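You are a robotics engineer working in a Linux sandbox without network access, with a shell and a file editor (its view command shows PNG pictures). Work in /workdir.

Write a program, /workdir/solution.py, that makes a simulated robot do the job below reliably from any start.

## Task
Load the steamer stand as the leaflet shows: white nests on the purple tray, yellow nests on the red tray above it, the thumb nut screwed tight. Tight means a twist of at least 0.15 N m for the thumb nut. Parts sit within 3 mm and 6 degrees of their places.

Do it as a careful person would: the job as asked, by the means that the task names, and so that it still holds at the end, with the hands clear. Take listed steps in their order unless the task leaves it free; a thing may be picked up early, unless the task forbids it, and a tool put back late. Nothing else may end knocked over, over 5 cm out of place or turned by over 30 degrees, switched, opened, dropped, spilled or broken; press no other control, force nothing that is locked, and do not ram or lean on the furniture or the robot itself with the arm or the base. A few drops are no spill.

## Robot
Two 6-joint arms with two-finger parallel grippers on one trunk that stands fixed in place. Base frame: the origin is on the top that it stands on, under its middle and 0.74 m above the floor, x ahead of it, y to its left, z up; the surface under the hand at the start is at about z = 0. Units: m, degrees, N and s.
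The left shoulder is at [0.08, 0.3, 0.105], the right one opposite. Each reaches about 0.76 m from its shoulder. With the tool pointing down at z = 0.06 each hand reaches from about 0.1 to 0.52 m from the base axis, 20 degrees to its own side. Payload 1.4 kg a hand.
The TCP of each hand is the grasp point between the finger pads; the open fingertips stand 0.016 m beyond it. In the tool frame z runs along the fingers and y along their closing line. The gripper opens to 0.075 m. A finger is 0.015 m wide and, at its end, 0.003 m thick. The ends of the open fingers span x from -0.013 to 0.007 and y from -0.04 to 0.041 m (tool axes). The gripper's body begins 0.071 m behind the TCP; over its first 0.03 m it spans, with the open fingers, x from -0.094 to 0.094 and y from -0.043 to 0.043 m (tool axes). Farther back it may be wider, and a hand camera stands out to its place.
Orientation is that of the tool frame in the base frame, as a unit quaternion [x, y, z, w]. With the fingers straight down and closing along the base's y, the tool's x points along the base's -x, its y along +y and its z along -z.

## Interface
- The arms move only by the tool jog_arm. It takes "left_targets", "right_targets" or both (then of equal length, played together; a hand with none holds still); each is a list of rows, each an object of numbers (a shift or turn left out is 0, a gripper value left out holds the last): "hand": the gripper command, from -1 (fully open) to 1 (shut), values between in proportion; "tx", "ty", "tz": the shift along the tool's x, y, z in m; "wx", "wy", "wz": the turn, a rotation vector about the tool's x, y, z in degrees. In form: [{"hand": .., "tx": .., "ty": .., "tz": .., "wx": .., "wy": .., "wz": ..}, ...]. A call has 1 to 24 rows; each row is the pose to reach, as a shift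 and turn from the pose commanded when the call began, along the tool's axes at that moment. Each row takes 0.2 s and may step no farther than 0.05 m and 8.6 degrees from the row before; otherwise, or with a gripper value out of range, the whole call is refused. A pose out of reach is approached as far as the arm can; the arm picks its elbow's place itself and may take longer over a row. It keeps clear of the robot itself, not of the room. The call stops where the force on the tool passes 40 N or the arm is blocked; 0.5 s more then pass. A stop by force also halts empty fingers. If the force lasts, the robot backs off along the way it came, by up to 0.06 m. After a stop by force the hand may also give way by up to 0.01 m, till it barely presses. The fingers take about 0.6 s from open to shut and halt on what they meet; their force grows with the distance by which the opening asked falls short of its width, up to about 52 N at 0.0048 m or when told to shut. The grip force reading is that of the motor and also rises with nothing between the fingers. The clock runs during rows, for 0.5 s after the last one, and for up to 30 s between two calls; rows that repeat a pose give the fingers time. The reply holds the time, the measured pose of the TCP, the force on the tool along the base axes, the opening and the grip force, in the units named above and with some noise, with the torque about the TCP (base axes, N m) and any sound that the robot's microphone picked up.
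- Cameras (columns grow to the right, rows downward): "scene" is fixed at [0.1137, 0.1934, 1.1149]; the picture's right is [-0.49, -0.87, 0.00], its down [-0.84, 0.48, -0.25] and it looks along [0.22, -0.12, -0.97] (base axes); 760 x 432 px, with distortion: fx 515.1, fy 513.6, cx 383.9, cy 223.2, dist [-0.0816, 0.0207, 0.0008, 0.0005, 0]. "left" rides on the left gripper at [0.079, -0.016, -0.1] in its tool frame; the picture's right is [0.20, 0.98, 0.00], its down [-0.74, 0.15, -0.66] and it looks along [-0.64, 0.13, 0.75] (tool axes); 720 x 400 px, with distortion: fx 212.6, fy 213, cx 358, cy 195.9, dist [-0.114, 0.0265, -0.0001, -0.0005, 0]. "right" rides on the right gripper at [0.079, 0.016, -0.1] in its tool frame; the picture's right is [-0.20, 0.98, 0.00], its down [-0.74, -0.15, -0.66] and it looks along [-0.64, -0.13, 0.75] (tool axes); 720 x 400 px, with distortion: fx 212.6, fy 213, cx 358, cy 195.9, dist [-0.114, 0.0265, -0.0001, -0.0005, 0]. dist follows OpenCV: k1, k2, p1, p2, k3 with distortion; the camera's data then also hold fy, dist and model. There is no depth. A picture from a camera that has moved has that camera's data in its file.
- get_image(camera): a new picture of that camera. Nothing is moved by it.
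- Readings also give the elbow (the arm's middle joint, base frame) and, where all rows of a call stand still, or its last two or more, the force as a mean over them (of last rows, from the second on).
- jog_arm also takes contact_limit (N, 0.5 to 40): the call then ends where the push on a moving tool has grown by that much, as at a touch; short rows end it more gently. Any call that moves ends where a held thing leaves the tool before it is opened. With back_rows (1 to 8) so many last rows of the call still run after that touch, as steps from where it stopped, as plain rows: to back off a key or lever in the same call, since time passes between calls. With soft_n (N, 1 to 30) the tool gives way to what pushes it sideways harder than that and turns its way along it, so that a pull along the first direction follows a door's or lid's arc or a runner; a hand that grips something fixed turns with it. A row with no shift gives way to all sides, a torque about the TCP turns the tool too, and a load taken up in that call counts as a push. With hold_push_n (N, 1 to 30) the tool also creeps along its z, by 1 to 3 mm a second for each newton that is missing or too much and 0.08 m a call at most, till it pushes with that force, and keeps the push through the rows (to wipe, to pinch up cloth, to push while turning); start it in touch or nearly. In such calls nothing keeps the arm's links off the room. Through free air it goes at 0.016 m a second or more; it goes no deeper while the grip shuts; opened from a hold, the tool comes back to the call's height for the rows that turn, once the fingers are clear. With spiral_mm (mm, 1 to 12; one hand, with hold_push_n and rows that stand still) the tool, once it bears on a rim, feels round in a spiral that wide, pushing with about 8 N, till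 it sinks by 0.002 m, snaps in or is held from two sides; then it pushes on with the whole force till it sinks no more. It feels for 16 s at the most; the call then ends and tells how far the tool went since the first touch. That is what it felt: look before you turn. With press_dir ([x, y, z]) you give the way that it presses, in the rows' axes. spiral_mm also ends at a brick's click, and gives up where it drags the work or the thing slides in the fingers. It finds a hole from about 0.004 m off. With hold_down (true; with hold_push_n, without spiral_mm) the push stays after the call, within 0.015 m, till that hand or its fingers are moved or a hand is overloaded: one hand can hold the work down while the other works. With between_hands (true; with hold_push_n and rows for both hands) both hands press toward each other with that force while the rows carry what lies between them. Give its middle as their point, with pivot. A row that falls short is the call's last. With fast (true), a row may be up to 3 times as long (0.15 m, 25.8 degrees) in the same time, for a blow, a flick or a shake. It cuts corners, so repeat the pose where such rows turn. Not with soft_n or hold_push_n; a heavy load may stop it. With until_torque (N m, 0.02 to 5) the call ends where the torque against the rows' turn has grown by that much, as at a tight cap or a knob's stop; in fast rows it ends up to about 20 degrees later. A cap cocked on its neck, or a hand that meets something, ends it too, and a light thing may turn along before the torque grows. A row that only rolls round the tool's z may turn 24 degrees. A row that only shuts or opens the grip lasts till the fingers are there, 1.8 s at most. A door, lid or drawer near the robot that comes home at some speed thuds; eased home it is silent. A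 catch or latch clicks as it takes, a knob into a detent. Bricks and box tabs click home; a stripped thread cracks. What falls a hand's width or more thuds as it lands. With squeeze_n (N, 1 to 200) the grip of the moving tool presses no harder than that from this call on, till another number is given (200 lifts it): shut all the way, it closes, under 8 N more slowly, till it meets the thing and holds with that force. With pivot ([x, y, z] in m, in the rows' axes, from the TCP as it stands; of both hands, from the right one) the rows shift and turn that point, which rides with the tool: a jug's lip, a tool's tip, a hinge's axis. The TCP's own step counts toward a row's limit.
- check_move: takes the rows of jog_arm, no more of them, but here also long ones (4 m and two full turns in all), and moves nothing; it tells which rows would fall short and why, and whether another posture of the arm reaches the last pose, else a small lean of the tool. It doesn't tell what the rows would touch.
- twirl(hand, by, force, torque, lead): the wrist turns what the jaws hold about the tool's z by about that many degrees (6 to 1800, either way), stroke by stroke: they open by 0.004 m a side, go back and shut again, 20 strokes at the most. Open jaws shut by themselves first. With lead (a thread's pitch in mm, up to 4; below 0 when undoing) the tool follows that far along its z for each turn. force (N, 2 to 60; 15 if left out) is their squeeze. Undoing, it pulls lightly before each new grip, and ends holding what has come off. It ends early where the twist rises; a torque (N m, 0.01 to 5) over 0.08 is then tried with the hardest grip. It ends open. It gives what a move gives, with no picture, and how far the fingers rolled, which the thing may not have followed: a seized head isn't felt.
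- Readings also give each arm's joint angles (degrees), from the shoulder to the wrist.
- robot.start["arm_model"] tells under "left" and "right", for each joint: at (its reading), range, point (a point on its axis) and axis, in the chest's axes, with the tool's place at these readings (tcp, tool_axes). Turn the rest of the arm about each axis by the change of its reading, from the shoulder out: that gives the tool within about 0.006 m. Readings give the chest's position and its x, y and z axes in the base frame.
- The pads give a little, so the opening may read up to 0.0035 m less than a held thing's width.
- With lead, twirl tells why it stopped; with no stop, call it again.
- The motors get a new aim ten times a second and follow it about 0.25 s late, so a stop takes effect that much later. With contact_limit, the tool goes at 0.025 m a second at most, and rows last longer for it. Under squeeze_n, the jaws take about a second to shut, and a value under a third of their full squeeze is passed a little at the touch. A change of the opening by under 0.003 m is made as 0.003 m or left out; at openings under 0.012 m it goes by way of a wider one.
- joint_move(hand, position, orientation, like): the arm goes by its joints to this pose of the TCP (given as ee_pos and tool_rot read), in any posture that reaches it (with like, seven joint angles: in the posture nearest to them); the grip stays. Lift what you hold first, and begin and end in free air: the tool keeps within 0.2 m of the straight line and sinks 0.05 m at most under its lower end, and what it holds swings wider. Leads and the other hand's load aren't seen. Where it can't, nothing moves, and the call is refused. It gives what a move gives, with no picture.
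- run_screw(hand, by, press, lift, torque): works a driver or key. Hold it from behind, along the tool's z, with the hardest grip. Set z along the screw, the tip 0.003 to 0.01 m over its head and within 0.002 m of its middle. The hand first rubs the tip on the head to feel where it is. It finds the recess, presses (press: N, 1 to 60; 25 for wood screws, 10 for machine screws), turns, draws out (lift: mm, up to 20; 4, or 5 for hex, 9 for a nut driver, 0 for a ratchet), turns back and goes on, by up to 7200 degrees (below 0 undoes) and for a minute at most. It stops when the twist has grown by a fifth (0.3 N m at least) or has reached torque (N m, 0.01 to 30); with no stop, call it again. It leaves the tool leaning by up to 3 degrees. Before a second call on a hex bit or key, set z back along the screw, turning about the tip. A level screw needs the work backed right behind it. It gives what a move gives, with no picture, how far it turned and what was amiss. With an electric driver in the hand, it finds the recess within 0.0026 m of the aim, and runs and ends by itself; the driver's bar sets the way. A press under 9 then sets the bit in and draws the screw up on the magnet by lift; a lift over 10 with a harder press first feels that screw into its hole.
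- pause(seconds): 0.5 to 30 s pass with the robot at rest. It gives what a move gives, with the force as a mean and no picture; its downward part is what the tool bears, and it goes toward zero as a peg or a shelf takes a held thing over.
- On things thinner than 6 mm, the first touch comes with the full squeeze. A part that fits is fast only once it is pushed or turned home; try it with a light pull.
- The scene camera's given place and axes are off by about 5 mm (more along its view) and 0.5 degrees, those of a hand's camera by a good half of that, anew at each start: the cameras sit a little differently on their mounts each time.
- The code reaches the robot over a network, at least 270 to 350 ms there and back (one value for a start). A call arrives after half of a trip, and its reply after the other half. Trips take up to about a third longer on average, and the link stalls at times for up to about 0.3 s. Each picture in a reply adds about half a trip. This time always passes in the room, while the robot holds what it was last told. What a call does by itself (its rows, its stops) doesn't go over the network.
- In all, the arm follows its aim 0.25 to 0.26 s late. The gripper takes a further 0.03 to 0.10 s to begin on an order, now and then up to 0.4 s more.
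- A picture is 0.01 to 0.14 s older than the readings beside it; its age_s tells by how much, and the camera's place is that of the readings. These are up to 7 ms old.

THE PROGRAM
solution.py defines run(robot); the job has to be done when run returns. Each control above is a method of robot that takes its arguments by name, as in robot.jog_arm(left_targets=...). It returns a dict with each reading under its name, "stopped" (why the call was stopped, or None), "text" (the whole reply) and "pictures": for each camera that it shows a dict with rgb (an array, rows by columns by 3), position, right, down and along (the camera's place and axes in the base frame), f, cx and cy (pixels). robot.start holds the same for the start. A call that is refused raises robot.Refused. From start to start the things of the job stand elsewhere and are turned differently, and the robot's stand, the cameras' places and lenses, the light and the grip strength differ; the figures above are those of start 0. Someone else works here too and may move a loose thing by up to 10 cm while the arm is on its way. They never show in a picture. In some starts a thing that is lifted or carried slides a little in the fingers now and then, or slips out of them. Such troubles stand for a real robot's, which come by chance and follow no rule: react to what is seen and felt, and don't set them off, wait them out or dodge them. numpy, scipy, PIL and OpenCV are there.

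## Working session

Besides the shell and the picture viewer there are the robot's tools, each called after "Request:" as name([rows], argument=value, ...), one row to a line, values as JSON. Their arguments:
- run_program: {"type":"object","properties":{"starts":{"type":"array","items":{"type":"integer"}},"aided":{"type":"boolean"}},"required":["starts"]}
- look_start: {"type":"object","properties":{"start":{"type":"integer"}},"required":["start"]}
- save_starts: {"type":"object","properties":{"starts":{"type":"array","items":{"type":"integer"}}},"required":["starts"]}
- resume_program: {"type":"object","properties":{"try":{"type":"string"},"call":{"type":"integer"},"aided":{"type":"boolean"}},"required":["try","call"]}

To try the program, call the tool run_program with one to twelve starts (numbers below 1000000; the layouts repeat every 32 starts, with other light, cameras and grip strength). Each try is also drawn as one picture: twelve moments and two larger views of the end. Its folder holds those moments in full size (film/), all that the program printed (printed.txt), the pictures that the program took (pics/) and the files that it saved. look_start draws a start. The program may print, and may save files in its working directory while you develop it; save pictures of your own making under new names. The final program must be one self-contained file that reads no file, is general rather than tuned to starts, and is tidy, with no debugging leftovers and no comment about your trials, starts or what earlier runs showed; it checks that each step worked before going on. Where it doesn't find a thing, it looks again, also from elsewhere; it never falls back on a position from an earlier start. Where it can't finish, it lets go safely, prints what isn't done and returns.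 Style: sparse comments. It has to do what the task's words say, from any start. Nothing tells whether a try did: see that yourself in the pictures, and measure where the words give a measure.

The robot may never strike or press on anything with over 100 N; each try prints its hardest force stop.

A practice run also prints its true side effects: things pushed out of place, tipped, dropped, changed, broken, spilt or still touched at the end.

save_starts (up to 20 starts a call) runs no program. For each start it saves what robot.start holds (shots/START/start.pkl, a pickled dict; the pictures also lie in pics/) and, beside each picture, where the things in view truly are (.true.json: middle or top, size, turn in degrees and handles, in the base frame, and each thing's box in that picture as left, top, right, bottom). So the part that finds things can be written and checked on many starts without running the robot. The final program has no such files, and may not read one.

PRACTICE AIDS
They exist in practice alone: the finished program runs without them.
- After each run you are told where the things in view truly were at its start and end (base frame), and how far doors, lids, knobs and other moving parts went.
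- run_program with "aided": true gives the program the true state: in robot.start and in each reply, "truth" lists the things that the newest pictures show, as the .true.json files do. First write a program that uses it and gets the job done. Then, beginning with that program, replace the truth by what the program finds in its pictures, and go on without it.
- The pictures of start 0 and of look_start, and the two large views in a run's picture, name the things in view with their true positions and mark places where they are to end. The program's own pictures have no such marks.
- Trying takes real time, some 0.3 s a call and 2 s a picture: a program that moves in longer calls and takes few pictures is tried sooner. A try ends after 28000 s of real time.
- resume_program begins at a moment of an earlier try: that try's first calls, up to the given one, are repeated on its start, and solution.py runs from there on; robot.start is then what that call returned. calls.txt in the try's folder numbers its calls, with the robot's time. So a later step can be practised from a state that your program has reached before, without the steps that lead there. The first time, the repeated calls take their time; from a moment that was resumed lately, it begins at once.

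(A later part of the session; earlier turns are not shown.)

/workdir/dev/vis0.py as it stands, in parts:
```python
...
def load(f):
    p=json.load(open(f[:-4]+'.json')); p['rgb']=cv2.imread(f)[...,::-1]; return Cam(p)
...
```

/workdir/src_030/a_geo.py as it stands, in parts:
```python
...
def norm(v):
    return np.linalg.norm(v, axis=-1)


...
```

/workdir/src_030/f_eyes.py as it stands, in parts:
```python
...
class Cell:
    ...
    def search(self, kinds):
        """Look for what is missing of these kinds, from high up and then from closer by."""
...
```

View /workdir/dev/m1.png

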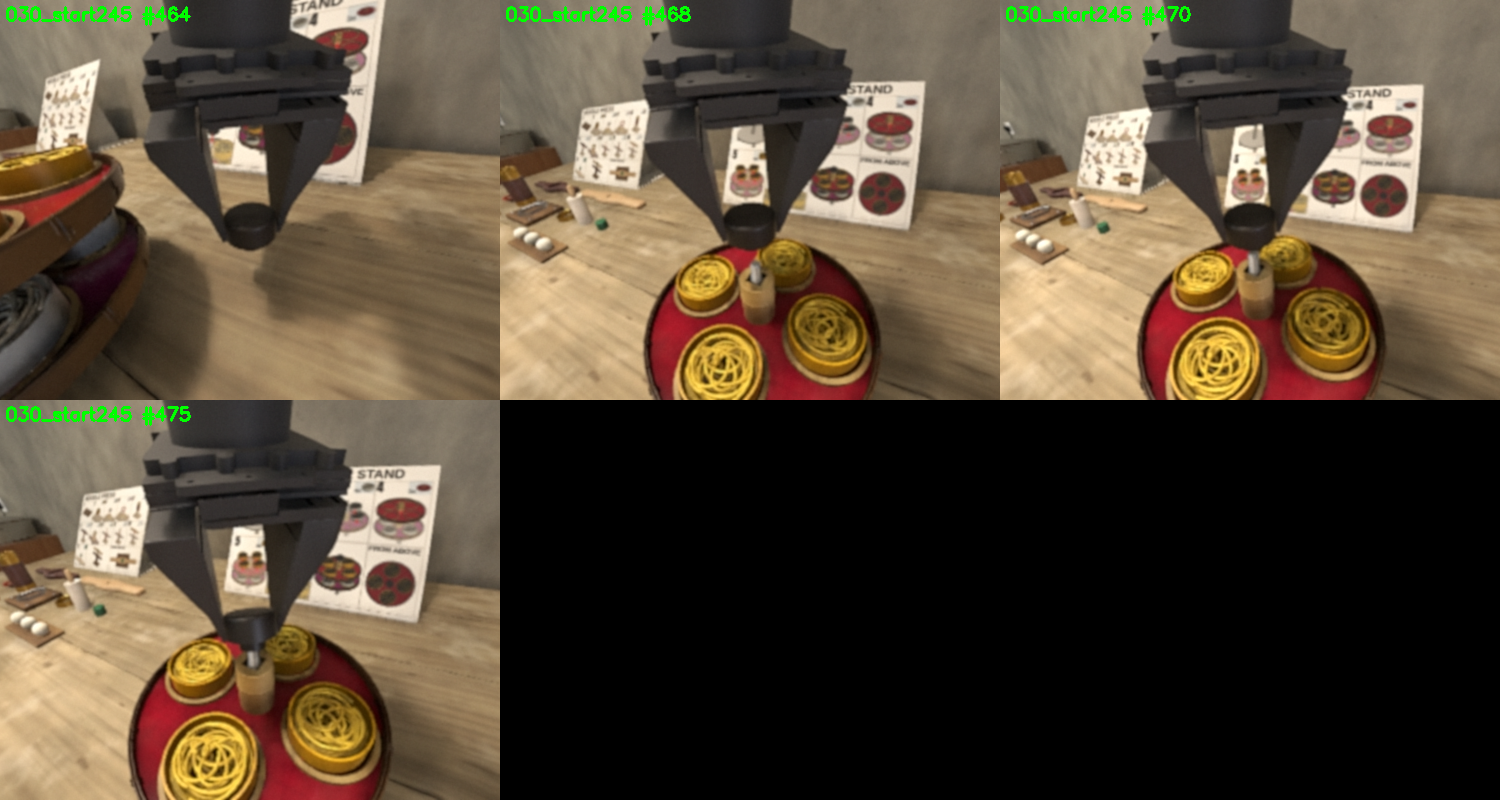

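```bash
cd /workdir && cat dev/b7.py; for r in 026 027 029 030; do grep -H "on stud" runs/${r}_*/notes.txt | awk -F: '{print $1, $2}' | sed 's/runs.//; s/.notes.txt//' > /tmp/os_$r.txt; done; python - <<'E'
import glob,re
for f in sorted(glob.glob('/workdir/runs/0[23][0-9]_*/notes.txt')):
    if f.split('/')[-2][:3] not in ('026','027','029','030'): continue
    L=open(f).read().splitlines()
    kind=None
    for i,l in enumerate(L):
        m=re.search(r'gripped (\w+)',l)
        if m: kind=m.group(1); gi=l.split()[1]
        if 'on stud' in l and kind=='nut':
            v=[float(x) for x in re.search(r'on stud \[([^\]]*)\]',l).group(1).split()]
            if abs(v[0])+abs(v[1])>2.2 or v[2]>-5: print(f.split('/')[-2],l[:90],'|',L[i-1][-75:])
        if 'TROUBLE' in l and 'left the tool' in l:
            print('   SLIP',f.split('/')[-2],kind,'gripped',gi,l[:75])
E
```

```text
# true in-hand pose changes between consecutive hold pictures (tool frame from readings)
import glob,re,sys,numpy as np,pickle
from scipy.spatial.transform import Rotation as R
for r in sys.argv[1:]:
  for d in sorted(glob.glob('/workdir/runs/%s_*'%r)):
    st,L=pickle.load(open(d+'/log.pkl','rb')); prev=None
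    for l in open(d+'/notes.txt').read().splitlines():
        m=re.search(r'chosen (\w+) (\w+) tilt (-?\d+)',l)
        if m: kind,arm,tilt=m[1],m[2],int(m[3]); prev=None; on=True
        if 'lowered' in l or 'on stud' in l: on=False
        m=re.search(r'#(\d+) +held TRUE \[(.*?)\] err \[(.*?)\].* tilt (\d+) lean (\S+) pad \[(.*?)\]',l)
        if m and on:
            n=int(m[1]); pic=L[n-1][2]['pictures'][arm]; c=np.array(eval(m[2])); A=np.array([pic['right'],pic['down'],pic['along']])
            loc=A@(c-pic['position'])*1000; cur=(loc,int(m[4]),float(m[5]),np.array(m[6].split(),float),A,n)
            if prev is not None and (abs(cur[1]-cur[2])>4.5 or cur[1]>6 or np.linalg.norm(cur[3]-prev[3])>2.5):
                print(d[-12:],kind,'tilt',tilt,'#%d-%d'%(prev[5],n),'true tilt',prev[1],cur[1],'est lean',cur[2],'pad',prev[3],cur[3],'err',m[3])
            prev=cur
026_start10 1023.6 #483 on stud [ 2.92 -1.59 -0.74] [-1.6, -0.3, 1.8] |  err [ 0.45 -1.23  1.3 ] yaw 24/140 tilt 5 lean 0.9 pad [-0.95 -0.46 13.65]
026_start10 1039.7 #493 on stud [ 2.43 -1.81 -5.08] [-1.4, -0.6, -1.3] |  err [ 1.14 -0.47  2.45] yaw 26/141 tilt 6 lean 1.9 pad [-1.08 -0.59 13.66]
026_start112  919.5 #459 on stud [-2.52 -0.91 -6.42] [-0.4, -1.4, -0.4] | err [-5.11 -4.69  1.23] yaw -135/32 tilt 0 lean 2.0 pad [-0.26  1.09 14.73]
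026_start120 1119.5 #543 on stud [-1.8  -1.73 -6.98] [-0.3, 0.4, 1.9] | ] err [-8.1  -8.    1.19] yaw 72/55 tilt 0 lean 1.9 pad [ 0.72  0.41 15.59]
026_start147 1047.8 #513 on stud [ 0.2  -1.53 -0.4 ] [-4.1, -3.8, -1.7] | ] err [ 0.43 -2.46 -0.33] yaw 64/56 tilt 1 lean 0.6 pad [-0.03  0.34 15.48]
026_start147 1054.5 #518 on stud [-0.99 -2.46 -7.36] [-1.0, -0.4, -0.6] | ] err [-0.48 -2.1   0.78] yaw 64/56 tilt 0 lean 1.7 pad [-0.07  0.3  15.22]
   SLIP 026_start150 nut gripped #434  913.1 #435 TROUBLE the left arm stopped: stopped in row 7 (left hand): the
026_start23  899.8 #448 on stud [ 4.56 -2.67 -2.33] [-2.1, -0.9, 0.6] | 58] err [4.5  5.66 1.38] yaw 33/151 tilt 9 lean 2.0 pad [-0.77 -0.16 12.96]
026_start23  910.4 #455 on stud [ 3.26 -2.95 -4.49] [-2.3, -1.0, 1.4] | 53] err [4.81 5.72 1.53] yaw 34/151 tilt 7 lean 2.5 pad [-0.86  0.28 13.03]
026_start28  888.8 #447 on stud [0.93 2.05 2.19] [-1.5, -0.5, 5.3] | rr [-4.7  -3.32  1.58] yaw -106/133 tilt 1 lean 0.6 pad [-0.39 -2.66 13.41]
026_start28  899.1 #454 on stud [0.75 3.58 2.17] [-2.2, 0.2, 5.3] | rr [-5.04 -2.93  1.05] yaw -106/134 tilt 1 lean 0.5 pad [-0.47 -2.79 13.67]
026_start28  909.3 #461 on stud [0.81 2.83 2.05] [-2.1, 0.1, 4.4] | rr [-5.71 -1.91  1.34] yaw -107/133 tilt 2 lean 0.9 pad [-0.57 -2.46 13.48]
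026_start28  924.4 #471 on stud [1.21 2.91 1.86] [-2.7, 0.1, 3.9] | rr [-5.19 -2.36  1.12] yaw -106/134 tilt 2 lean 0.8 pad [-0.67 -2.7  13.44]
026_start28  934.8 #478 on stud [0.73 3.28 1.92] [-3.4, 0.0, 3.4] | rr [-5.77 -2.52  0.96] yaw -108/132 tilt 1 lean 0.2 pad [-0.73 -2.74 13.82]
026_start28  943.3 #484 on stud [1.79 2.7  1.45] [-4.5, -0.5, 3.0] | rr [-4.69 -1.96  1.36] yaw -108/133 tilt 2 lean 0.5 pad [-0.82 -2.7  13.15]
026_start28  956.8 #493 on stud [1.   2.55 2.08] [-1.4, 0.1, 5.4] | rr [-4.74 -2.35  1.37] yaw -107/133 tilt 2 lean 1.2 pad [-0.9  -2.6  13.16]
026_start28  966.9 #500 on stud [1.12 2.31 1.99] [-1.6, -0.1, 3.6] | rr [-5.31 -2.74  1.25] yaw -107/134 tilt 3 lean 1.5 pad [-0.96 -2.58 13.37]
026_start4 1340.0 #617 on stud [-1.5  -0.04 -1.66] [-2.9, -2.2, 0.4] |  err [-2.92 -0.71 -2.99] yaw -95/53 tilt 7 lean 0.6 pad [-2.62 -0.74 16.94]
026_start4 1353.7 #626 on stud [-2.11 -0.08 -1.35] [-2.6, -3.5, -0.1] |  err [-3.14 -0.1  -2.49] yaw -95/53 tilt 7 lean 0.6 pad [-2.65 -0.85 16.77]
026_start4 1360.8 #631 on stud [-0.81 -0.39 -0.9 ] [-1.3, -3.2, 1.3] |  err [-2.37 -1.02 -3.08] yaw -94/54 tilt 8 lean 0.9 pad [-2.62 -0.5  16.66]
026_start4 1371.1 #638 on stud [-0.03  0.84 -0.91] [-1.0, -1.8, -1.0] |  err [-4.14 -5.4  -1.15] yaw -96/52 tilt 4 lean 1.5 pad [ 2.93  0.03 15.76]
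026_start4 1383.4 #646 on stud [ 0.09  1.01 -0.39] [0.5, -1.6, 0.4] |  err [-3.84 -4.89 -1.02] yaw -96/52 tilt 1 lean 0.6 pad [ 2.98  0.34 15.07]
026_start4 1393.8 #653 on stud [-0.24  0.49  0.3 ] [-2.4, -1.6, -0.1] |  err [-3.55 -5.1  -0.85] yaw -97/52 tilt 1 lean 0.7 pad [ 3.03  0.33 14.88]
026_start4 1402.6 #659 on stud [0.01 0.62 0.6 ] [-1.4, -0.7, -0.3] |  err [-3.6  -5.23 -0.66] yaw -96/53 tilt 1 lean 1.0 pad [ 3.04  0.4  14.82]
026_start4 1413.0 #666 on stud [-0.89  0.34 -0.87] [-1.7, -3.2, 1.2] |  err [-6.18 -6.27  0.05] yaw -97/52 tilt 3 lean 1.0 pad [ 5.61 -0.64 14.58]
026_start4 1578.2 #745 on stud [-1.37 -0.58  0.1 ] [0.3, -1.5, 0.8] |  err [-1.44 -2.87  0.15] yaw -82/49 tilt 0 lean 0.7 pad [ 0.66  0.82 15.81]
026_start4 1590.5 #753 on stud [-1.06 -0.53  1.02] [-3.1, -4.2, -2.7] |  err [-0.92 -3.18  0.05] yaw -85/47 tilt 1 lean 0.7 pad [ 0.63  0.8  15.85]
026_start4 1600.9 #760 on stud [-1.85 -1.   -6.69] [1.0, 1.6, 1.5] |  err [-0.44 -3.13  1.29] yaw -83/48 tilt 0 lean 1.4 pad [ 0.63  0.86 15.95]
026_start6 1124.1 #557 on stud [-0.39 -0.56 -0.95] [-3.1, -1.3, 0.2] | ] err [ 7.73  6.3  -0.85] yaw 58/18 tilt 0 lean 0.6 pad [ 0.36  0.63 15.08]
026_start6 1132.6 #563 on stud [-0.15 -0.71 -1.48] [-2.3, -0.4, 1.6] | ] err [ 7.95  6.22 -0.28] yaw 58/18 tilt 0 lean 0.4 pad [ 0.33  0.52 15.08]
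026_start6 1137.9 #567 on stud [-1.75  0.72 -8.15] [-0.2, 0.5, 0.6] | 151] err [8.02 5.48 0.16] yaw 58/18 tilt 0 lean 2.1 pad [ 0.32  0.84 15.01]
   SLIP 027_start192 yellow gripped #346  712.6 #348 TROUBLE the right arm stopped: stopped in row 6 (right hand): t
027_start195 1145.5 #559 on stud [-0.16 -0.51 -1.15] [-1.7, 0.9, 0.5] |  err [ 1.14  4.54 -0.22] yaw 30/-39 tilt 2 lean 0.6 pad [ 0.42 -0.19 15.7 ]
027_start199  993.3 #470 on stud [-1.25  1.42 -7.92] [0.0, 0.0, 0.0] |  err [-2.35  5.34  0.39] yaw -6/-31 tilt 0 lean 2.2 pad [ 0.92  0.18 16.29]
027_start201  972.8 #496 on stud [2.17 0.96 0.23] [-2.6, 0.4, 1.5] | err [ 6.44 -3.77 -0.63] yaw -149/20 tilt 4 lean 0.3 pad [-0.49 -0.9  16.22]
027_start207  931.9 #487 on stud [-1.97  0.99 -7.34] [1.3, -1.2, 1.9] | err [ 1.98 -2.4   0.7 ] yaw 108/-39 tilt 0 lean 2.0 pad [-0.47  0.38 17.01]
027_start223  930.9 #476 on stud [-1.42  1.23 -7.48] [-2.0, 1.5, -3.6] |  err [-9.48  0.25  0.92] yaw 76/-32 tilt 0 lean 2.6 pad [-0.58  0.21 15.1 ]
   SLIP 029_start246 purple gripped #171  373.2 #172 TROUBLE the left arm stopped: stopped in row 5 (left hand): the
   SLIP 029_start246 white gripped #341  709.9 #343 TROUBLE the left arm stopped: stopped in row 6 (left hand): the
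029_start246 1261.3 #628 on stud [-1.55  1.16 -7.74] [-0.4, -0.2, 1.0] | err [-5.12  6.48  0.06] yaw 113/-36 tilt 0 lean 2.8 pad [-0.82  0.44 17.56]
029_start248  901.5 #459 on stud [-2.12 -0.79 -7.4 ] [-0.2, -0.2, -1.3] | rr [-10.22  -8.08   0.43] yaw 80/64 tilt 0 lean 1.9 pad [-0.12 -0.15 16.71]
029_start251 1012.4 #506 on stud [-0.08 -0.24 -1.13] [-1.8, -2.9, -0.5] | err [ 7.46  1.07 -0.37] yaw -107/55 tilt 0 lean 0.1 pad [ 0.06  0.52 16.26]
029_start251 1024.2 #514 on stud [-0.04 -0.3  -0.7 ] [-0.5, -2.4, 0.1] | err [ 6.6   1.95 -0.89] yaw -108/54 tilt 1 lean 0.2 pad [ 0.05  0.61 16.22]
029_start253 1026.0 #508 on stud [ 0.02 -0.3  -1.3 ] [-1.5, 0.6, 0.3] | err [-4.83 -2.7  -0.95] yaw 159/-38 tilt 0 lean 0.2 pad [ 0.32  0.15 15.3 ]
   SLIP 030_start226 yellow gripped #371  807.5 #375 TROUBLE the right arm stopped: stopped in row 7 (right hand): t
   SLIP 030_start226 yellow gripped #434  944.9 #438 TROUBLE the right arm stopped: stopped in row 11 (right hand): 
030_start226 1293.3 #624 on stud [-0.53  2.33 -0.53] [-1.3, -1.5, 0.2] |  [-11.4    5.25  -2.07] yaw -100/67 tilt 6 lean 0.7 pad [ 0.1   0.77 17.16]
030_start226 1307.1 #633 on stud [-2.06  1.53 -0.38] [-1.4, -3.1, 0.4] | r [-12.2    5.49  -1.42] yaw -99/68 tilt 6 lean 1.0 pad [ 0.01  0.51 17.07]
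030_start226 1315.8 #639 on stud [-1.66  0.89 -0.01] [-1.1, -2.8, 0.0] |  [-11.72   5.16  -0.94] yaw -100/67 tilt 5 lean 0.8 pad [-0.08  0.34 17.  ]
030_start226 1328.0 #647 on stud [-1.33  1.09 -0.84] [-1.1, -1.9, 2.6] |  [-10.81   5.75  -1.92] yaw -101/66 tilt 5 lean 0.6 pad [-0.16  0.55 17.14]
030_start226 1338.3 #654 on stud [-1.59  1.08 -0.06] [-1.6, -2.9, 1.4] |  [-11.     5.49  -1.35] yaw -100/67 tilt 5 lean 0.4 pad [-0.23  0.69 17.32]
030_start226 1347.2 #660 on stud [-1.12  1.74 -6.97] [-0.9, 1.0, 0.4] |  [-10.4    5.32  -1.31] yaw -100/67 tilt 6 lean 1.9 pad [-0.29  0.7  17.4 ]
030_start245  921.8 #475 on stud [ 5.41  3.2  -4.55] [-0.5, -0.2, 0.9] | rr [ 3.51  8.93 -1.68] yaw -26/37 tilt 22 lean 21.6 pad [-0.55 -2.02 15.43]
   SLIP 030_start258 red gripped #393  843.5 #396 TROUBLE the right arm stopped: stopped in row 7 (right hand): t
   SLIP 030_start263 yellow gripped #351  756.5 #355 TROUBLE the left arm stopped: stopped in row 5 (left hand): the
   SLIP 030_start263 yellow gripped #410  887.3 #414 TROUBLE the left arm stopped: stopped in row 7 (left hand): the
030_start272  917.2 #480 on stud [-1.61 -0.9  -8.04] [-0.6, -0.2, -0.3] | err [-4.04 -5.32  0.28] yaw -130/37 tilt 0 lean 2.0 pad [-1.81  1.11 15.82]
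   SLIP 030_start275 yellow gripped #404  820.4 #406 TROUBLE the right arm stopped: stopped in row 6 (right hand): t
030_start275 1069.2 #535 on stud [-1.1  -0.9  -0.93] [-2.3, -1.9, -0.9] | 158] err [-1.2 -2.1  0.4] yaw 61/50 tilt 1 lean 1.1 pad [-0.78  0.97 19.66]
030_start275 1081.3 #543 on stud [-1.04  0.02  0.65] [1.8, 0.6, 2.6] | ] err [-0.27 -2.5   0.14] yaw 62/52 tilt 1 lean 0.5 pad [-0.74  0.95 19.54]
   SLIP 030_start277 red gripped #304  651.5 #305 TROUBLE the right arm stopped: stopped in row 5 (right hand): t
030_start277 1078.8 #526 on stud [ 6.41  5.13 -3.47] [-0.4, -0.3, 2.5] | ] err [1.6  9.12 0.19] yaw -32/37 tilt 22 lean 20.8 pad [ 1.3  -1.52 21.11]
030_start277 1097.7 #536 on stud [ 5.11  2.25 -3.24] [-1.7, -0.2, 1.3] | rr [ 1.77  9.87 -0.26] yaw -32/36 tilt 17 lean 14.4 pad [ 1.05 -1.62 20.49]
030_start281 1304.9 #630 on stud [ 5.18 -0.45 -1.75] [-0.8, -0.1, 2.0] |  [-8.5   5.43 -0.22] yaw -166/-10 tilt 13 lean 12.0 pad [-0.04 -0.53 16.73]
030_start287 1189.4 #575 on stud [-2.15  0.82 -7.74] [-2.8, 2.2, -2.9] |  err [-9.39 -1.4   0.79] yaw 81/-32 tilt 0 lean 2.8 pad [ 0.05  0.11 16.63]
```

```bash
cd /workdir && cat dev/pics.py; grep -n "#5[0-9][0-9] " runs/030_start277/notes.txt | sed -n 1,90p | cut -c1-200
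```

```text
import pickle,sys,cv2,numpy as np
# usage: pics.py run:call run:call ...   (call = #n of notes)
ims=[];L={}
for a in sys.argv[1:]:
    r,n=a.split(':')
    if r not in L: L[r]=pickle.load(open(f'/workdir/runs/{r}/log.pkl','rb'))[1]
    for n in n.split(','):
        name,k,rep=L[r][int(n)-1]
        cam=k['camera']; im=cv2.imdecode(rep['pictures'][cam]['rgb'],1)[...,::-1]
        if cam!='scene': im=cv2.rotate(im,cv2.ROTATE_180)[:,110:610]
        im=cv2.resize(im,(500,400)) if cam!='scene' else cv2.copyMakeBorder(cv2.resize(im,(500,284),interpolation=cv2.INTER_AREA),0,116,0,0,0)
        im=im.copy(); cv2.putText(im,f'{r} #{n}',(5,20),0,.6,(0,255,0),2); ims.append(im)
while len(ims)%3: ims.append(0*ims[0])
cv2.imwrite('/workdir/dev/m1.png',np.vstack([np.hstack(ims[i:i+3]) for i in range(0,len(ims),3)]))
664:1036.9 #501 match right red 56 63 [-0.32 -0.32 -0.14] [-0.08  0.07 -0.16] True
665:1036.9 #501 measured right red off 0.5 from 0.21 mark 24 TRUE [0.211, -0.198, 0.107] err [ 1.8 10.3 -0.6] yaw 174/86 tilt 0
666:1036.9 #501 NEST 73 90 [-0.51  0.39  0.13] lean 1.1 TRUE [0.153, -0.192, 0.097] err [ 1.96  8.27 -1.05] yaw 69/86 tilt 0 TRUE [0.211, -0.198, 0.107] err [ 1.8 10.3 -0.6] yaw 174/86 tilt 0
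667:1036.9 #501 CHECKPOINT 10 after call 501
668:1036.9 #501 plan nut [[2.1]] [[7.6]] 0 0
669:1036.9 #501 chosen nut right tilt 20 cost 2.1 [ 0.33 -0.31  0.  ] -> [ 0.21 -0.19  0.13]
670:1036.9 #501 travel right 96 gap 14.6
671:1042.9 #503 travel right 17 gap 28.5
672:1046.1 #505 match right nut 101 102 [ 0.16 -0.72 -0.57] [ 0.1  -0.11  0.  ] True
673:1046.1 #505 measured right nut off 0.9 from 0.17 mark 25 TRUE [0.322, -0.326, 0.012] err [ 5.79 12.47 -0.06] yaw -20/-0 tilt 0
674:1048.8 #507 match right nut 99 106 [ 1.1   0.6  -0.54] [ 0.17 -0.25 -0.  ] True
675:1048.8 #507 measured right nut off 1.3 from 0.16 mark 25 TRUE [0.322, -0.326, 0.012] err [ 6.03 12.55 -0.08] yaw -20/-0 tilt 0
676:1051.5 #509 match right nut 88 105 [ 1.04  0.92 -0.47] [ 0.15 -0.59 -0.  ] True
677:1051.5 #509 measured right nut off 1.4 from 0.15 mark 25 TRUE [0.322, -0.326, 0.012] err [ 6.1  12.66 -0.07] yaw -20/0 tilt 0
678:1051.5 #509    settle [-0.88 -0.65 -0.6   0.01  0.08  0.03]
679:1053.8 #510    settle [ 1.64  0.41 -0.08  0.15 -0.28  0.02]
680:1055.5 #511    settle [-0.38  0.   -0.38 -0.    0.03  0.01]
681:1058.1 #512 gripped nut width 32.9 9.2
682:1058.1 #513 hold nut [56] 62 [-0.92  1.65 -0.02] [-0.   -0.02  0.  ]
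683:1058.1 #513    held TRUE [0.321, -0.325, 0.012] err [ 6.33 12.69  0.2 ] yaw -19/50 tilt 0 lean 0.1 pad [ 1.35 -1.65 16.58]
684:1061.1 #515 hold nut [61] 63 [ 0.   -0.08  0.04] [ 0.01 -0.   -0.  ]
685:1061.1 #515    held TRUE [0.323, -0.325, 0.047] err [ 5.57 13.15  0.41] yaw -19/50 tilt 0 lean 0.3 pad [ 1.34 -1.57 16.54]
686:1061.1 #515 travel right 51 gap 14.6
687:1065.2 #517 travel right 19 gap 18.3
688:1068.2 #519 match right red 58 62 [-0.41 -0.61  1.1 ] [ 0.01  0.16 -0.04] True
689:1068.2 #519 measured right red off 0.7 from 0.21 mark 26 TRUE [0.211, -0.198, 0.107] err [2.5  9.87 0.15] yaw 174/86 tilt 0
690:1068.2 #519 hold nut [68] 75 [-0.01  0.03 -5.17] [ 0.04  0.03 -0.  ]
691:1068.2 #519    held TRUE [0.211, -0.197, 0.173] err [1.58 9.86 0.26] yaw -31/36 tilt 1 lean 0.2 pad [ 1.34 -1.58 21.71]
692:1070.6 #521 match right red 57 61 [-0.43 -0.05 -0.05] [ 0.16  0.06 -0.17] True
693:1070.6 #521 measured right red off 0.4 from 0.20 mark 26 TRUE [0.211, -0.198, 0.107] err [2.53 9.65 0.12] yaw 174/86 tilt 0
694:1070.6 #521 hold nut [68] 75 [0.   0.03 0.01] [0.02 0.06 0.  ]
695:1070.6 #521    held TRUE [0.209, -0.198, 0.168] err [ 1.73  8.55 -0.43] yaw -31/36 tilt 3 lean 2.8 pad [ 1.31 -1.6  21.7 ]
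696:1070.6 #521    settle [ 0.62 -0.95  0.    0.   -0.02 -0.05]
697:1072.9 #522    settle [ 1.01  0.89  0.    0.01  0.03 -0.31]
698:1074.6 #523    settle [-1.   -1.33  0.   -0.04  0.1  -0.37]
699:1076.3 #524    settle [-0.85 -0.64  0.    0.01  0.12 -0.36]
700:1078.8 #526 hold nut [67] 84 [-7.14 -0.08  2.31] [ 0.01 20.01 -0.04]
701:1078.8 #526    held TRUE [0.216, -0.194, 0.157] err [1.6  9.12 0.19] yaw -32/37 tilt 22 lean 20.8 pad [ 1.3  -1.52 21.11]
702:1078.8 #526 on stud [ 6.41  5.13 -3.47] [-0.4, -0.3, 2.5]
703:1084.3 #528 match right red 42 48 [-0.25  0.86 -0.79] [0.19 0.27 0.1 ] True
704:1084.3 #528 measured right red off 0.9 from 0.18 mark 26 TRUE [0.211, -0.198, 0.107] err [ 2.46  9.64 -0.06] yaw 174/86 tilt 0
705:1084.3 #528 hold nut [65] 85 [0.   0.13 0.02] [-0.05  0.09 -0.  ]
706:1084.3 #528    held TRUE [0.209, -0.198, 0.171] err [ 1.55  9.6  -1.29] yaw -31/36 tilt 3 lean 2.9 pad [ 1.11 -1.67 21.23]
707:1084.3 #528    settle [-2.17 -2.    0.    0.02 -0.37  0.04]
708:1086.7 #529    settle [ 1.5   1.82  0.    0.12 -0.39 -0.05]
709:1088.4 #530    settle [ 1.29  1.54  0.    0.05 -0.41 -0.02]
710:1090.0 #531    settle [ 1.29  1.04  0.    0.04 -0.43  0.04]
711:1091.7 #532    settle [ 1.09  1.04  0.    0.04 -0.43  0.04]
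712:1093.4 #533    settle [-0.61  2.    0.    0.04 -0.49  0.24]
713:1097.7 #536 hold nut [65] 84 [-4.22 -0.1   1.41] [-0.14 12.14  0.  ]
714:1097.7 #536    held TRUE [0.215, -0.196, 0.157] err [ 1.77  9.87 -0.26] yaw -32/36 tilt 17 lean 14.4 pad [ 1.05 -1.62 20.49]
715:1097.7 #536 on stud [ 5.11  2.25 -3.24] [-1.7, -0.2, 1.3]
716:1102.3 #538 match right red 25 30 [-0.27  0.84 -0.59] [0.29 0.24 0.09] False
717:1102.3 #538 hold nut [58] 84 [ 0.   -0.04  0.14] [-0.1   0.03 -0.  ]
718:1102.3 #538    held TRUE [0.211, -0.2, 0.169] err [ 1.13  9.33 -0.15] yaw -30/36 tilt 1 lean 3.0 pad [ 1.03 -1.62 20.34]
719:1102.3 #538    settle [-2.93 -2.15  0.    0.24  0.01 -0.  ]
720:1104.7 #539    settle [-1.94 -1.13  0.    0.26 -0.01  0.17]
721:1106.4 #540    settle [-1.27 -1.4   0.    0.27 -0.01  0.12]
722:1108.2 #541    settle [-0.81 -1.26  0.    0.29  0.06  0.  ]
723:1109.8 #542    settle [ 1.34 -0.06  0.    0.33  0.08 -0.02]
724:1111.5 #543    settle [-2.06  0.59  0.    0.53  0.18 -0.13]
725:1115.8 #546 hold nut [53] 82 [-0.01 -0.04  0.26] [-0.11 -0.11  0.  ]
726:1115.8 #546    held TRUE [0.211, -0.198, 0.153] err [ 2.31  9.53 -0.04] yaw -31/36 tilt 7 lean 2.7 pad [ 1.08 -1.62 20.08]
727:1115.8 #546 on stud [-0.79  1.41 -6.23] [-4.1, 0.6, -0.5]
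728:1118.8 #547   ! jog_arm {'right hand out of reach, approached as far as the arm can': "row 6 (row 6: the arm would meet the robot's body; short by 0.003 m and 0.0 degrees)"}
729:1118.8 #547 TROUBLE the right arm stopped: right hand out of reach, approached as far as the arm can ['    ~~~~~~~~~~~^^^^^^^^^^^^^^^^^^^^^^^^^^^^^^^^^^^^^', '    self.send(np.vstack([aims, aims[-
730:1126.5 #552 hold nut [61] 84 [ 0.    0.2  -0.82] [ 0.14 -0.01  0.  ]
731:1126.5 #552    held TRUE [0.212, -0.198, 0.192] err [ 2.51 10.1  -1.56] yaw -30/36 tilt 6 lean 6.3 pad [ 1.08 -1.76 20.9 ]
732:1126.5 #552 travel right 67 gap 15.2
733:1131.9 #554 hold nut [63] 84 [-0.   -0.01 -0.06] [-0.01  0.03 -0.  ]
734:1131.9 #554    held TRUE [0.314, -0.324, 0.05] err [ 5.07 11.33 -0.05] yaw -31/35 tilt 1 lean 0.4 pad [ 1.07 -1.76 20.96]
735:1137.2 #556 lowered [-1.79  0.7   0.43] [-1.2, 1.8, 1.5]
736:1141.0 #559 match right nut 95 113 [ 2.3   0.03 -0.79] [-0.15 -1.03 -0.  ] True
737:1141.0 #559 measured right nut off 1.6 from 0.15 mark 27 TRUE [0.313, -0.322, 0.012] err [ 5.44 11.63 -0.15] yaw -31/35 tilt 0
738:1141.0 #559 travel right 83 gap 14.6
739:1150.4 #561 travel left 42 gap 39.3
740:1159.0 #565 travel left 53 gap 39.7
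741:1164.2 #568 travel left 63 gap 39.7
742:1169.8 #571 travel left 48 gap 39.7
743:1180.7 #575 travel left 52 gap 39.7
744:1185.7 #578 travel left 52 gap 39.7
745:1190.7 #581 travel left 57 gap 39.3
746:1194.7 #582 travel right 42 gap 44.8
747:1203.7 #586 travel right 53 gap 43.2
748:1208.9 #589 travel right 64 gap 35.1
749:1214.4 #592 travel right 48 gap 35.1
750:1225.1 #596 travel right 53 gap 35.1
751:1230.3 #599 travel right 53 gap 40.0
```

```bash
cd /workdir && cat > dev/b8.py <<'E'
# nut onto stud: believed-vs-true offset at hover, in (outward, sideways) of the hand's heading
import glob,re,sys,numpy as np,pickle
rows=[]
for r in sys.argv[1:]:
  for d in sorted(glob.glob('/workdir/runs/%s_*'%r)):
    st,LOG=pickle.load(open(d+'/log.pkl','rb'))
    L=open(d+'/notes.txt').read().splitlines(); kind=None; k=0
    stand=None
    for i,l in enumerate(L):
        m=re.search(r'chosen (\w+) (\w+) tilt (-?\d+)',l)
        if m: kind,arm,tilt=m[1],m[2],int(m[3]); k=0
        if kind!='nut': continue
        m=re.search(r'measured \w+ red .* TRUE \[(.*?)\] err \[(.*?)\]',l)
        if m: tray=np.array(eval(m[1]))*1000; terr=np.array(m[2].split(),float)
        m=re.search(r'#(\d+) +held TRUE \[(.*?)\] err \[(.*?)\] yaw \S+/(\S+) tilt (\d+) lean (\S+) pad \[(.*?)\]',l)
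        if m:
            prev=cur if 'cur' in dir() else None
            cur=(int(m[1]),np.array(m[3].split(),float),float(m[4]),int(m[5]),float(m[6]),np.array(m[7].split(),float))
        m=re.search(r'settle \[(.*?)\]',l)
        if m: miss=np.array(m[1].split(),float)[:2]*.5
        m=re.search(r'on stud \[(.*?)\]',l)
        if m:
            v=np.array(m[1].split(),float)
            T=[x for n,kk,rep in LOG[prev[0]-1:] for x in (rep.get('truth') or [])]
            nut=[x for x in T if x['name'].startswith('thumb')][-1]
            stud=np.array(nut['centre'])*1000 if abs(nut['centre'][2]-.144)<.002 else tray
            h=np.radians(prev[2]); R=np.array([[np.cos(h),np.sin(h)],[-np.sin(h),np.cos(h)]])
            e=R@(terr-prev[1])[:2]; s=R@(tray-stud)[:2]
            base=np.array([80,300 if arm=='left' else -300])
            print(d[-12:],arm[0],'tilt',tilt,'r %.0f'%np.linalg.norm(tray[:2]-base),'try',k,'nut-tray',e.round(1),'tray-stud',s.round(1),'settle',(-R@miss).round(1),'sum',(e+s-R@miss).round(1),'ez %.1f'%(prev[1][2]-terr[2]),'tilt true/est',prev[3],prev[4],'->',(R@v[:2]).round(1),v[2],'OK' if v[2]<-4.6 else 'MISS')
            if k==0: rows.append((*(e+s-R@miss),v[2]<-4.6))
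            k+=1
rows=np.array(rows); print(len(rows),rows.mean(0),rows.std(0)); print(rows[rows[:,2]==0].mean(0),rows[rows[:,2]==1].mean(0))
E
python dev/b8.py 027 029 030
```

```text
027_start192 l tilt 10 r 295 try 0 nut-tray [2.3 0.1] tray-stud [-0.8 -0.6] settle [-0.6 -0.1] sum [ 0.9 -0.6] ez -0.3 tilt true/est 1 0.4 -> [-1.   0.2] -7.97 OK
027_start193 l tilt 15 r 363 try 0 nut-tray [-0.1  0.6] tray-stud [0. 0.] settle [-1.5 -0. ] sum [-1.6  0.6] ez -0.2 tilt true/est 1 1.3 -> [-1.1 -0.8] -8.0 OK
027_start195 l tilt 25 r 351 try 0 nut-tray [1.  0.5] tray-stud [0. 0.] settle [-0.3 -0. ] sum [0.7 0.5] ez -0.3 tilt true/est 1 1.3 -> [ 0.2 -0.5] -1.15 MISS
027_start195 l tilt 25 r 351 try 1 nut-tray [0.9 0.6] tray-stud [0. 0.] settle [-0.   0.4] sum [0.9 1. ] ez -0.3 tilt true/est 1 1.8 -> [-0.1 -0.2] -7.69 OK
027_start199 l tilt 10 r 314 try 0 nut-tray [0.4 0.2] tray-stud [ 1.4 -0.4] settle [-0.4  0.2] sum [ 1.3 -0.1] ez -0.1 tilt true/est 1 1.2 -> [-1.8  0.6] -7.92 OK
027_start200 r tilt 30 r 285 try 0 nut-tray [0.6 0.3] tray-stud [0. 0.] settle [-0.3 -0.3] sum [ 0.4 -0.1] ez -0.9 tilt true/est 1 1.5 -> [-0.9 -0.6] -8.56 OK
027_start201 r tilt 15 r 288 try 0 nut-tray [1.9 0.1] tray-stud [0. 0.] settle [ 0.4 -0.1] sum [ 2.3 -0. ] ez -0.4 tilt true/est 2 1.6 -> [2.4 0.2] 0.23 MISS
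027_start201 r tilt 15 r 288 try 1 nut-tray [ 0.9 -0. ] tray-stud [0. 0.] settle [-0.4  0.1] sum [0.5 0. ] ez -0.6 tilt true/est 2 1.7 -> [-0.5 -1.3] -6.43 OK
027_start203 l tilt 25 r 325 try 0 nut-tray [ 1.1 -0.3] tray-stud [-0.7  0.7] settle [-0.  -0.3] sum [0.3 0.1] ez -0.7 tilt true/est 1 1.5 -> [-1.  -0.7] -7.97 OK
027_start204 l tilt 15 r 284 try 0 nut-tray [1.1 1. ] tray-stud [0. 0.] settle [0.4 0.1] sum [1.4 1. ] ez -0.5 tilt true/est 2 1.7 -> [-1.1 -0. ] -8.47 OK
027_start207 l tilt 15 r 353 try 0 nut-tray [1.7 1.7] tray-stud [0. 0.] settle [-0.1  0.3] sum [1.7 2. ] ez -0.5 tilt true/est 1 1.4 -> [-2.1 -0.5] -7.34 OK
027_start210 l tilt 30 r 322 try 0 nut-tray [0.7 1.2] tray-stud [ 0.4 -0.9] settle [ 0.4 -0.3] sum [ 1.4 -0. ] ez -0.8 tilt true/est 2 1.7 -> [-0.6 -1. ] -8.28 OK
027_start212 l tilt 15 r 344 try 0 nut-tray [0.8 1.4] tray-stud [0. 0.] settle [ 0.4 -0.2] sum [1.2 1.2] ez -0.8 tilt true/est 1 1.3 -> [-1.3  0. ] -8.07 OK
027_start223 l tilt 10 r 236 try 0 nut-tray [ 1.2 -0.2] tray-stud [0. 0.] settle [ 0.3 -0.3] sum [ 1.5 -0.6] ez -0.7 tilt true/est 2 2.4 -> [-1.9  0.3] -7.48 OK
029_start233 r tilt 20 r 288 try 0 nut-tray [0.2 0.3] tray-stud [0. 0.] settle [-0.2 -0. ] sum [0.1 0.2] ez -0.7 tilt true/est 1 1.7 -> [ 0.1 -0.8] -7.18 OK
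029_start237 r tilt 10 r 285 try 0 nut-tray [ 0.4 -1.2] tray-stud [0.2 1. ] settle [0.5 0.1] sum [ 1.1 -0.2] ez -0.7 tilt true/est 2 1.8 -> [-0.8 -0.7] -8.68 OK
029_start240 r tilt 10 r 305 try 0 nut-tray [0.9 0.7] tray-stud [0. 0.] settle [-0.2 -0.4] sum [0.7 0.3] ez -0.2 tilt true/est 1 1.3 -> [-1.2 -0.4] -8.42 OK
029_start241 l tilt 15 r 212 try 0 nut-tray [0.5 0.4] tray-stud [ 0.4 -0.9] settle [ 0.1 -0.2] sum [ 1.  -0.7] ez -0.5 tilt true/est 3 2.4 -> [-1.3 -0.7] -7.69 OK
029_start246 l tilt 10 r 271 try 0 nut-tray [1.1 1.1] tray-stud [0. 0.] settle [ 0.4 -0.5] sum [1.5 0.6] ez -0.5 tilt true/est 3 1.8 -> [-1.9  0. ] -7.74 OK
029_start248 r tilt 10 r 316 try 0 nut-tray [0.9 0. ] tray-stud [ 0.4 -0.9] settle [-0.3 -0.3] sum [ 1.1 -1.1] ez -0.0 tilt true/est 2 1.5 -> [-1.6  1.6] -7.4 OK
029_start250 l tilt 15 r 349 try 0 nut-tray [ 0.2 -0.2] tray-stud [-0.8 -0.6] settle [-0.5 -0. ] sum [-1.  -0.9] ez -0.9 tilt true/est 2 1.4 -> [-0.5  0.1] -8.26 OK
029_start251 r tilt 30 r 357 try 0 nut-tray [ 2.  -0.5] tray-stud [0. 0.] settle [0.5 0. ] sum [ 2.5 -0.4] ez -0.7 tilt true/est 1 1.0 -> [-0.2 -0.1] -1.13 MISS
029_start251 r tilt 30 r 357 try 1 nut-tray [ 1.6 -0.3] tray-stud [0. 0.] settle [ 0.1 -0.2] sum [ 1.7 -0.5] ez -0.1 tilt true/est 1 1.3 -> [-0.3 -0.1] -0.7 MISS
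029_start251 r tilt 30 r 357 try 2 nut-tray [1.  1.1] tray-stud [0. 0.] settle [0.2 0.2] sum [1.3 1.3] ez -0.7 tilt true/est 1 1.5 -> [-0.4 -0. ] -7.85 OK
029_start253 l tilt 20 r 355 try 0 nut-tray [0.4 0.8] tray-stud [ 0.6 -0.8] settle [ 0.1 -0.2] sum [ 1.1 -0.3] ez -0.4 tilt true/est 1 1.4 -> [ 0.2 -0.2] -1.3 MISS
029_start253 l tilt 20 r 355 try 1 nut-tray [0.2 1. ] tray-stud [ 0.6 -0.8] settle [-0.5 -0.2] sum [0.3 0. ] ez -0.9 tilt true/est 1 1.1 -> [ 0.6 -0.7] -7.19 OK
029_start254 l tilt 15 r 310 try 0 nut-tray [0.1 0.8] tray-stud [0.8 0.6] settle [0.2 0.3] sum [1.1 1.6] ez 0.1 tilt true/est 2 1.6 -> [-1.4 -0.3] -7.48 OK
030_start226 r tilt 20 r 300 try 0 nut-tray [1.7 0.2] tray-stud [0. 0.] settle [-0.   0.3] sum [1.7 0.5] ez -0.6 tilt true/est 2 1.7 -> [1.9 1.4] -0.53 MISS
030_start226 r tilt 20 r 300 try 1 nut-tray [1. 1.] tray-stud [0. 0.] settle [0.2 0.2] sum [1.2 1.2] ez -1.1 tilt true/est 3 1.7 -> [0.6 2.5] -0.38 MISS
030_start226 r tilt 20 r 300 try 2 nut-tray [-0.1  1. ] tray-stud [0. 0.] settle [-0.2  0.2] sum [-0.3  1.2] ez -1.1 tilt true/est 3 1.7 -> [0.2 1.9] -0.01 MISS
030_start226 r tilt 20 r 300 try 3 nut-tray [0.4 0.5] tray-stud [0. 0.] settle [ 0.1 -0.2] sum [0.5 0.3] ez -1.2 tilt true/est 3 1.4 -> [0.5 1.7] -0.84 MISS
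030_start226 r tilt 20 r 300 try 4 nut-tray [-0.2  0.6] tray-stud [0. 0.] settle [0.1 0.2] sum [-0.1  0.8] ez -1.4 tilt true/est 3 1.5 -> [0.4 1.9] -0.06 MISS
030_start226 r tilt 20 r 300 try 5 nut-tray [-0.3  0.7] tray-stud [0. 0.] settle [ 0.2 -0.4] sum [-0.1  0.3] ez -1.1 tilt true/est 3 1.2 -> [1.2 1.7] -6.97 OK
030_start245 r tilt 20 r 166 try 0 nut-tray [0.3 0.1] tray-stud [0. 0.] settle [0.2 0. ] sum [0.5 0.1] ez -0.5 tilt true/est 3 2.9 -> [ 6.3 -0.6] -4.55 MISS
030_start258 r tilt 15 r 300 try 0 nut-tray [0.3 0. ] tray-stud [0. 0.] settle [0.5 0.1] sum [0.8 0.1] ez -1.0 tilt true/est 2 1.4 -> [-0.1 -0.7] -7.78 OK
030_start260 l tilt 15 r 356 try 0 nut-tray [-0.3  0.3] tray-stud [0.8 0.6] settle [ 0.1 -0.3] sum [0.7 0.6] ez -0.6 tilt true/est 1 1.0 -> [-1.1  0.2] -8.01 OK
030_start263 l tilt 10 r 314 try 0 nut-tray [-0.6 -0.1] tray-stud [ 1.4 -0.4] settle [ 0.3 -0.3] sum [ 1.1 -0.8] ez -0.9 tilt true/est 2 1.6 -> [-1.3 -0.3] -8.74 OK
030_start266 r tilt 15 r 272 try 0 nut-tray [-0.3  0.8] tray-stud [ 0.9 -0.3] settle [-0.2 -0.2] sum [0.5 0.3] ez -0.8 tilt true/est 2 1.7 -> [-0.7  0.2] -8.79 OK
030_start269 r tilt 10 r 284 try 0 nut-tray [1.6 0.2] tray-stud [0. 0.] settle [ 0.2 -0.2] sum [ 1.8 -0. ] ez -0.6 tilt true/est 2 1.7 -> [-1.3 -0.4] -7.62 OK
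030_start272 r tilt 10 r 305 try 0 nut-tray [1.  0.2] tray-stud [0.6 0.8] settle [0.2 0.4] sum [1.8 1.4] ez -0.0 tilt true/est 2 1.2 -> [-1.8  0.2] -8.04 OK
030_start275 r tilt 25 r 434 try 0 nut-tray [ 2.5 -0.9] tray-stud [-0.6  0.8] settle [ 0.7 -0.2] sum [ 2.6 -0.3] ez -0.3 tilt true/est 2 0.7 -> [-1.4  0.3] -0.93 MISS
030_start275 r tilt 25 r 434 try 1 nut-tray [ 2.5 -1. ] tray-stud [-0.6  0.8] settle [-0.1 -0. ] sum [ 1.8 -0.2] ez 0.0 tilt true/est 2 1.3 -> [-0.6  0.8] 0.65 MISS
030_start275 r tilt 25 r 434 try 2 nut-tray [ 2.4 -0.2] tray-stud [-0.6  0.8] settle [ 0.1 -0.3] sum [1.8 0.3] ez 0.3 tilt true/est 1 0.4 -> [-0.3  0.7] -6.87 OK
030_start277 r tilt 20 r 166 try 0 nut-tray [1.3 0.4] tray-stud [0. 0.] settle [0.5 0. ] sum [1.8 0.4] ez -0.6 tilt true/est 3 2.8 -> [8.2 0.4] -3.47 MISS
030_start277 r tilt 20 r 166 try 1 nut-tray [ 0.8 -0.5] tray-stud [0. 0.] settle [-0.3 -1. ] sum [ 0.4 -1.5] ez -1.2 tilt true/est 3 2.9 -> [ 5.5 -1.2] -3.24 MISS
030_start277 r tilt 20 r 166 try 2 nut-tray [ 1.3 -0.5] tray-stud [0. 0.] settle [ 0.7 -0.8] sum [ 1.9 -1.4] ez -0.1 tilt true/est 1 3.0 -> [0.2 1.6] -6.23 OK
030_start277 r tilt 10 r 166 try 0 nut-tray [ 0.8 -0.9] tray-stud [0. 0.] settle [-0.6  0.1] sum [ 0.2 -0.9] ez -0.2 tilt true/est 3 2.9 -> [-0.9  0.2] -6.97 OK
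030_start281 l tilt 10 r 293 try 0 nut-tray [1.9 0.2] tray-stud [1.  0.2] settle [-0.5  0.3] sum [2.3 0.6] ez 0.1 tilt true/est 2 1.4 -> [5.2 0.5] -1.75 MISS
030_start281 l tilt 10 r 293 try 1 nut-tray [0.8 0.4] tray-stud [1.  0.2] settle [-0.  -0.4] sum [1.8 0.2] ez -0.7 tilt true/est 0 1.4 -> [ 0.6 -0.5] -7.36 OK
030_start287 l tilt 10 r 236 try 0 nut-tray [1.1 0.9] tray-stud [0. 0.] settle [ 0.  -0.2] sum [1.1 0.6] ez -0.4 tilt true/est 2 2.0 -> [-2.3 -0.4] -7.74 OK
35 [1.07518901 0.16886173 0.74285714] [0.85729172 0.71661271 0.43705882]
[1.72415602 0.11781574 0.        ] [0.85054659 0.1865315  1.        ]
```

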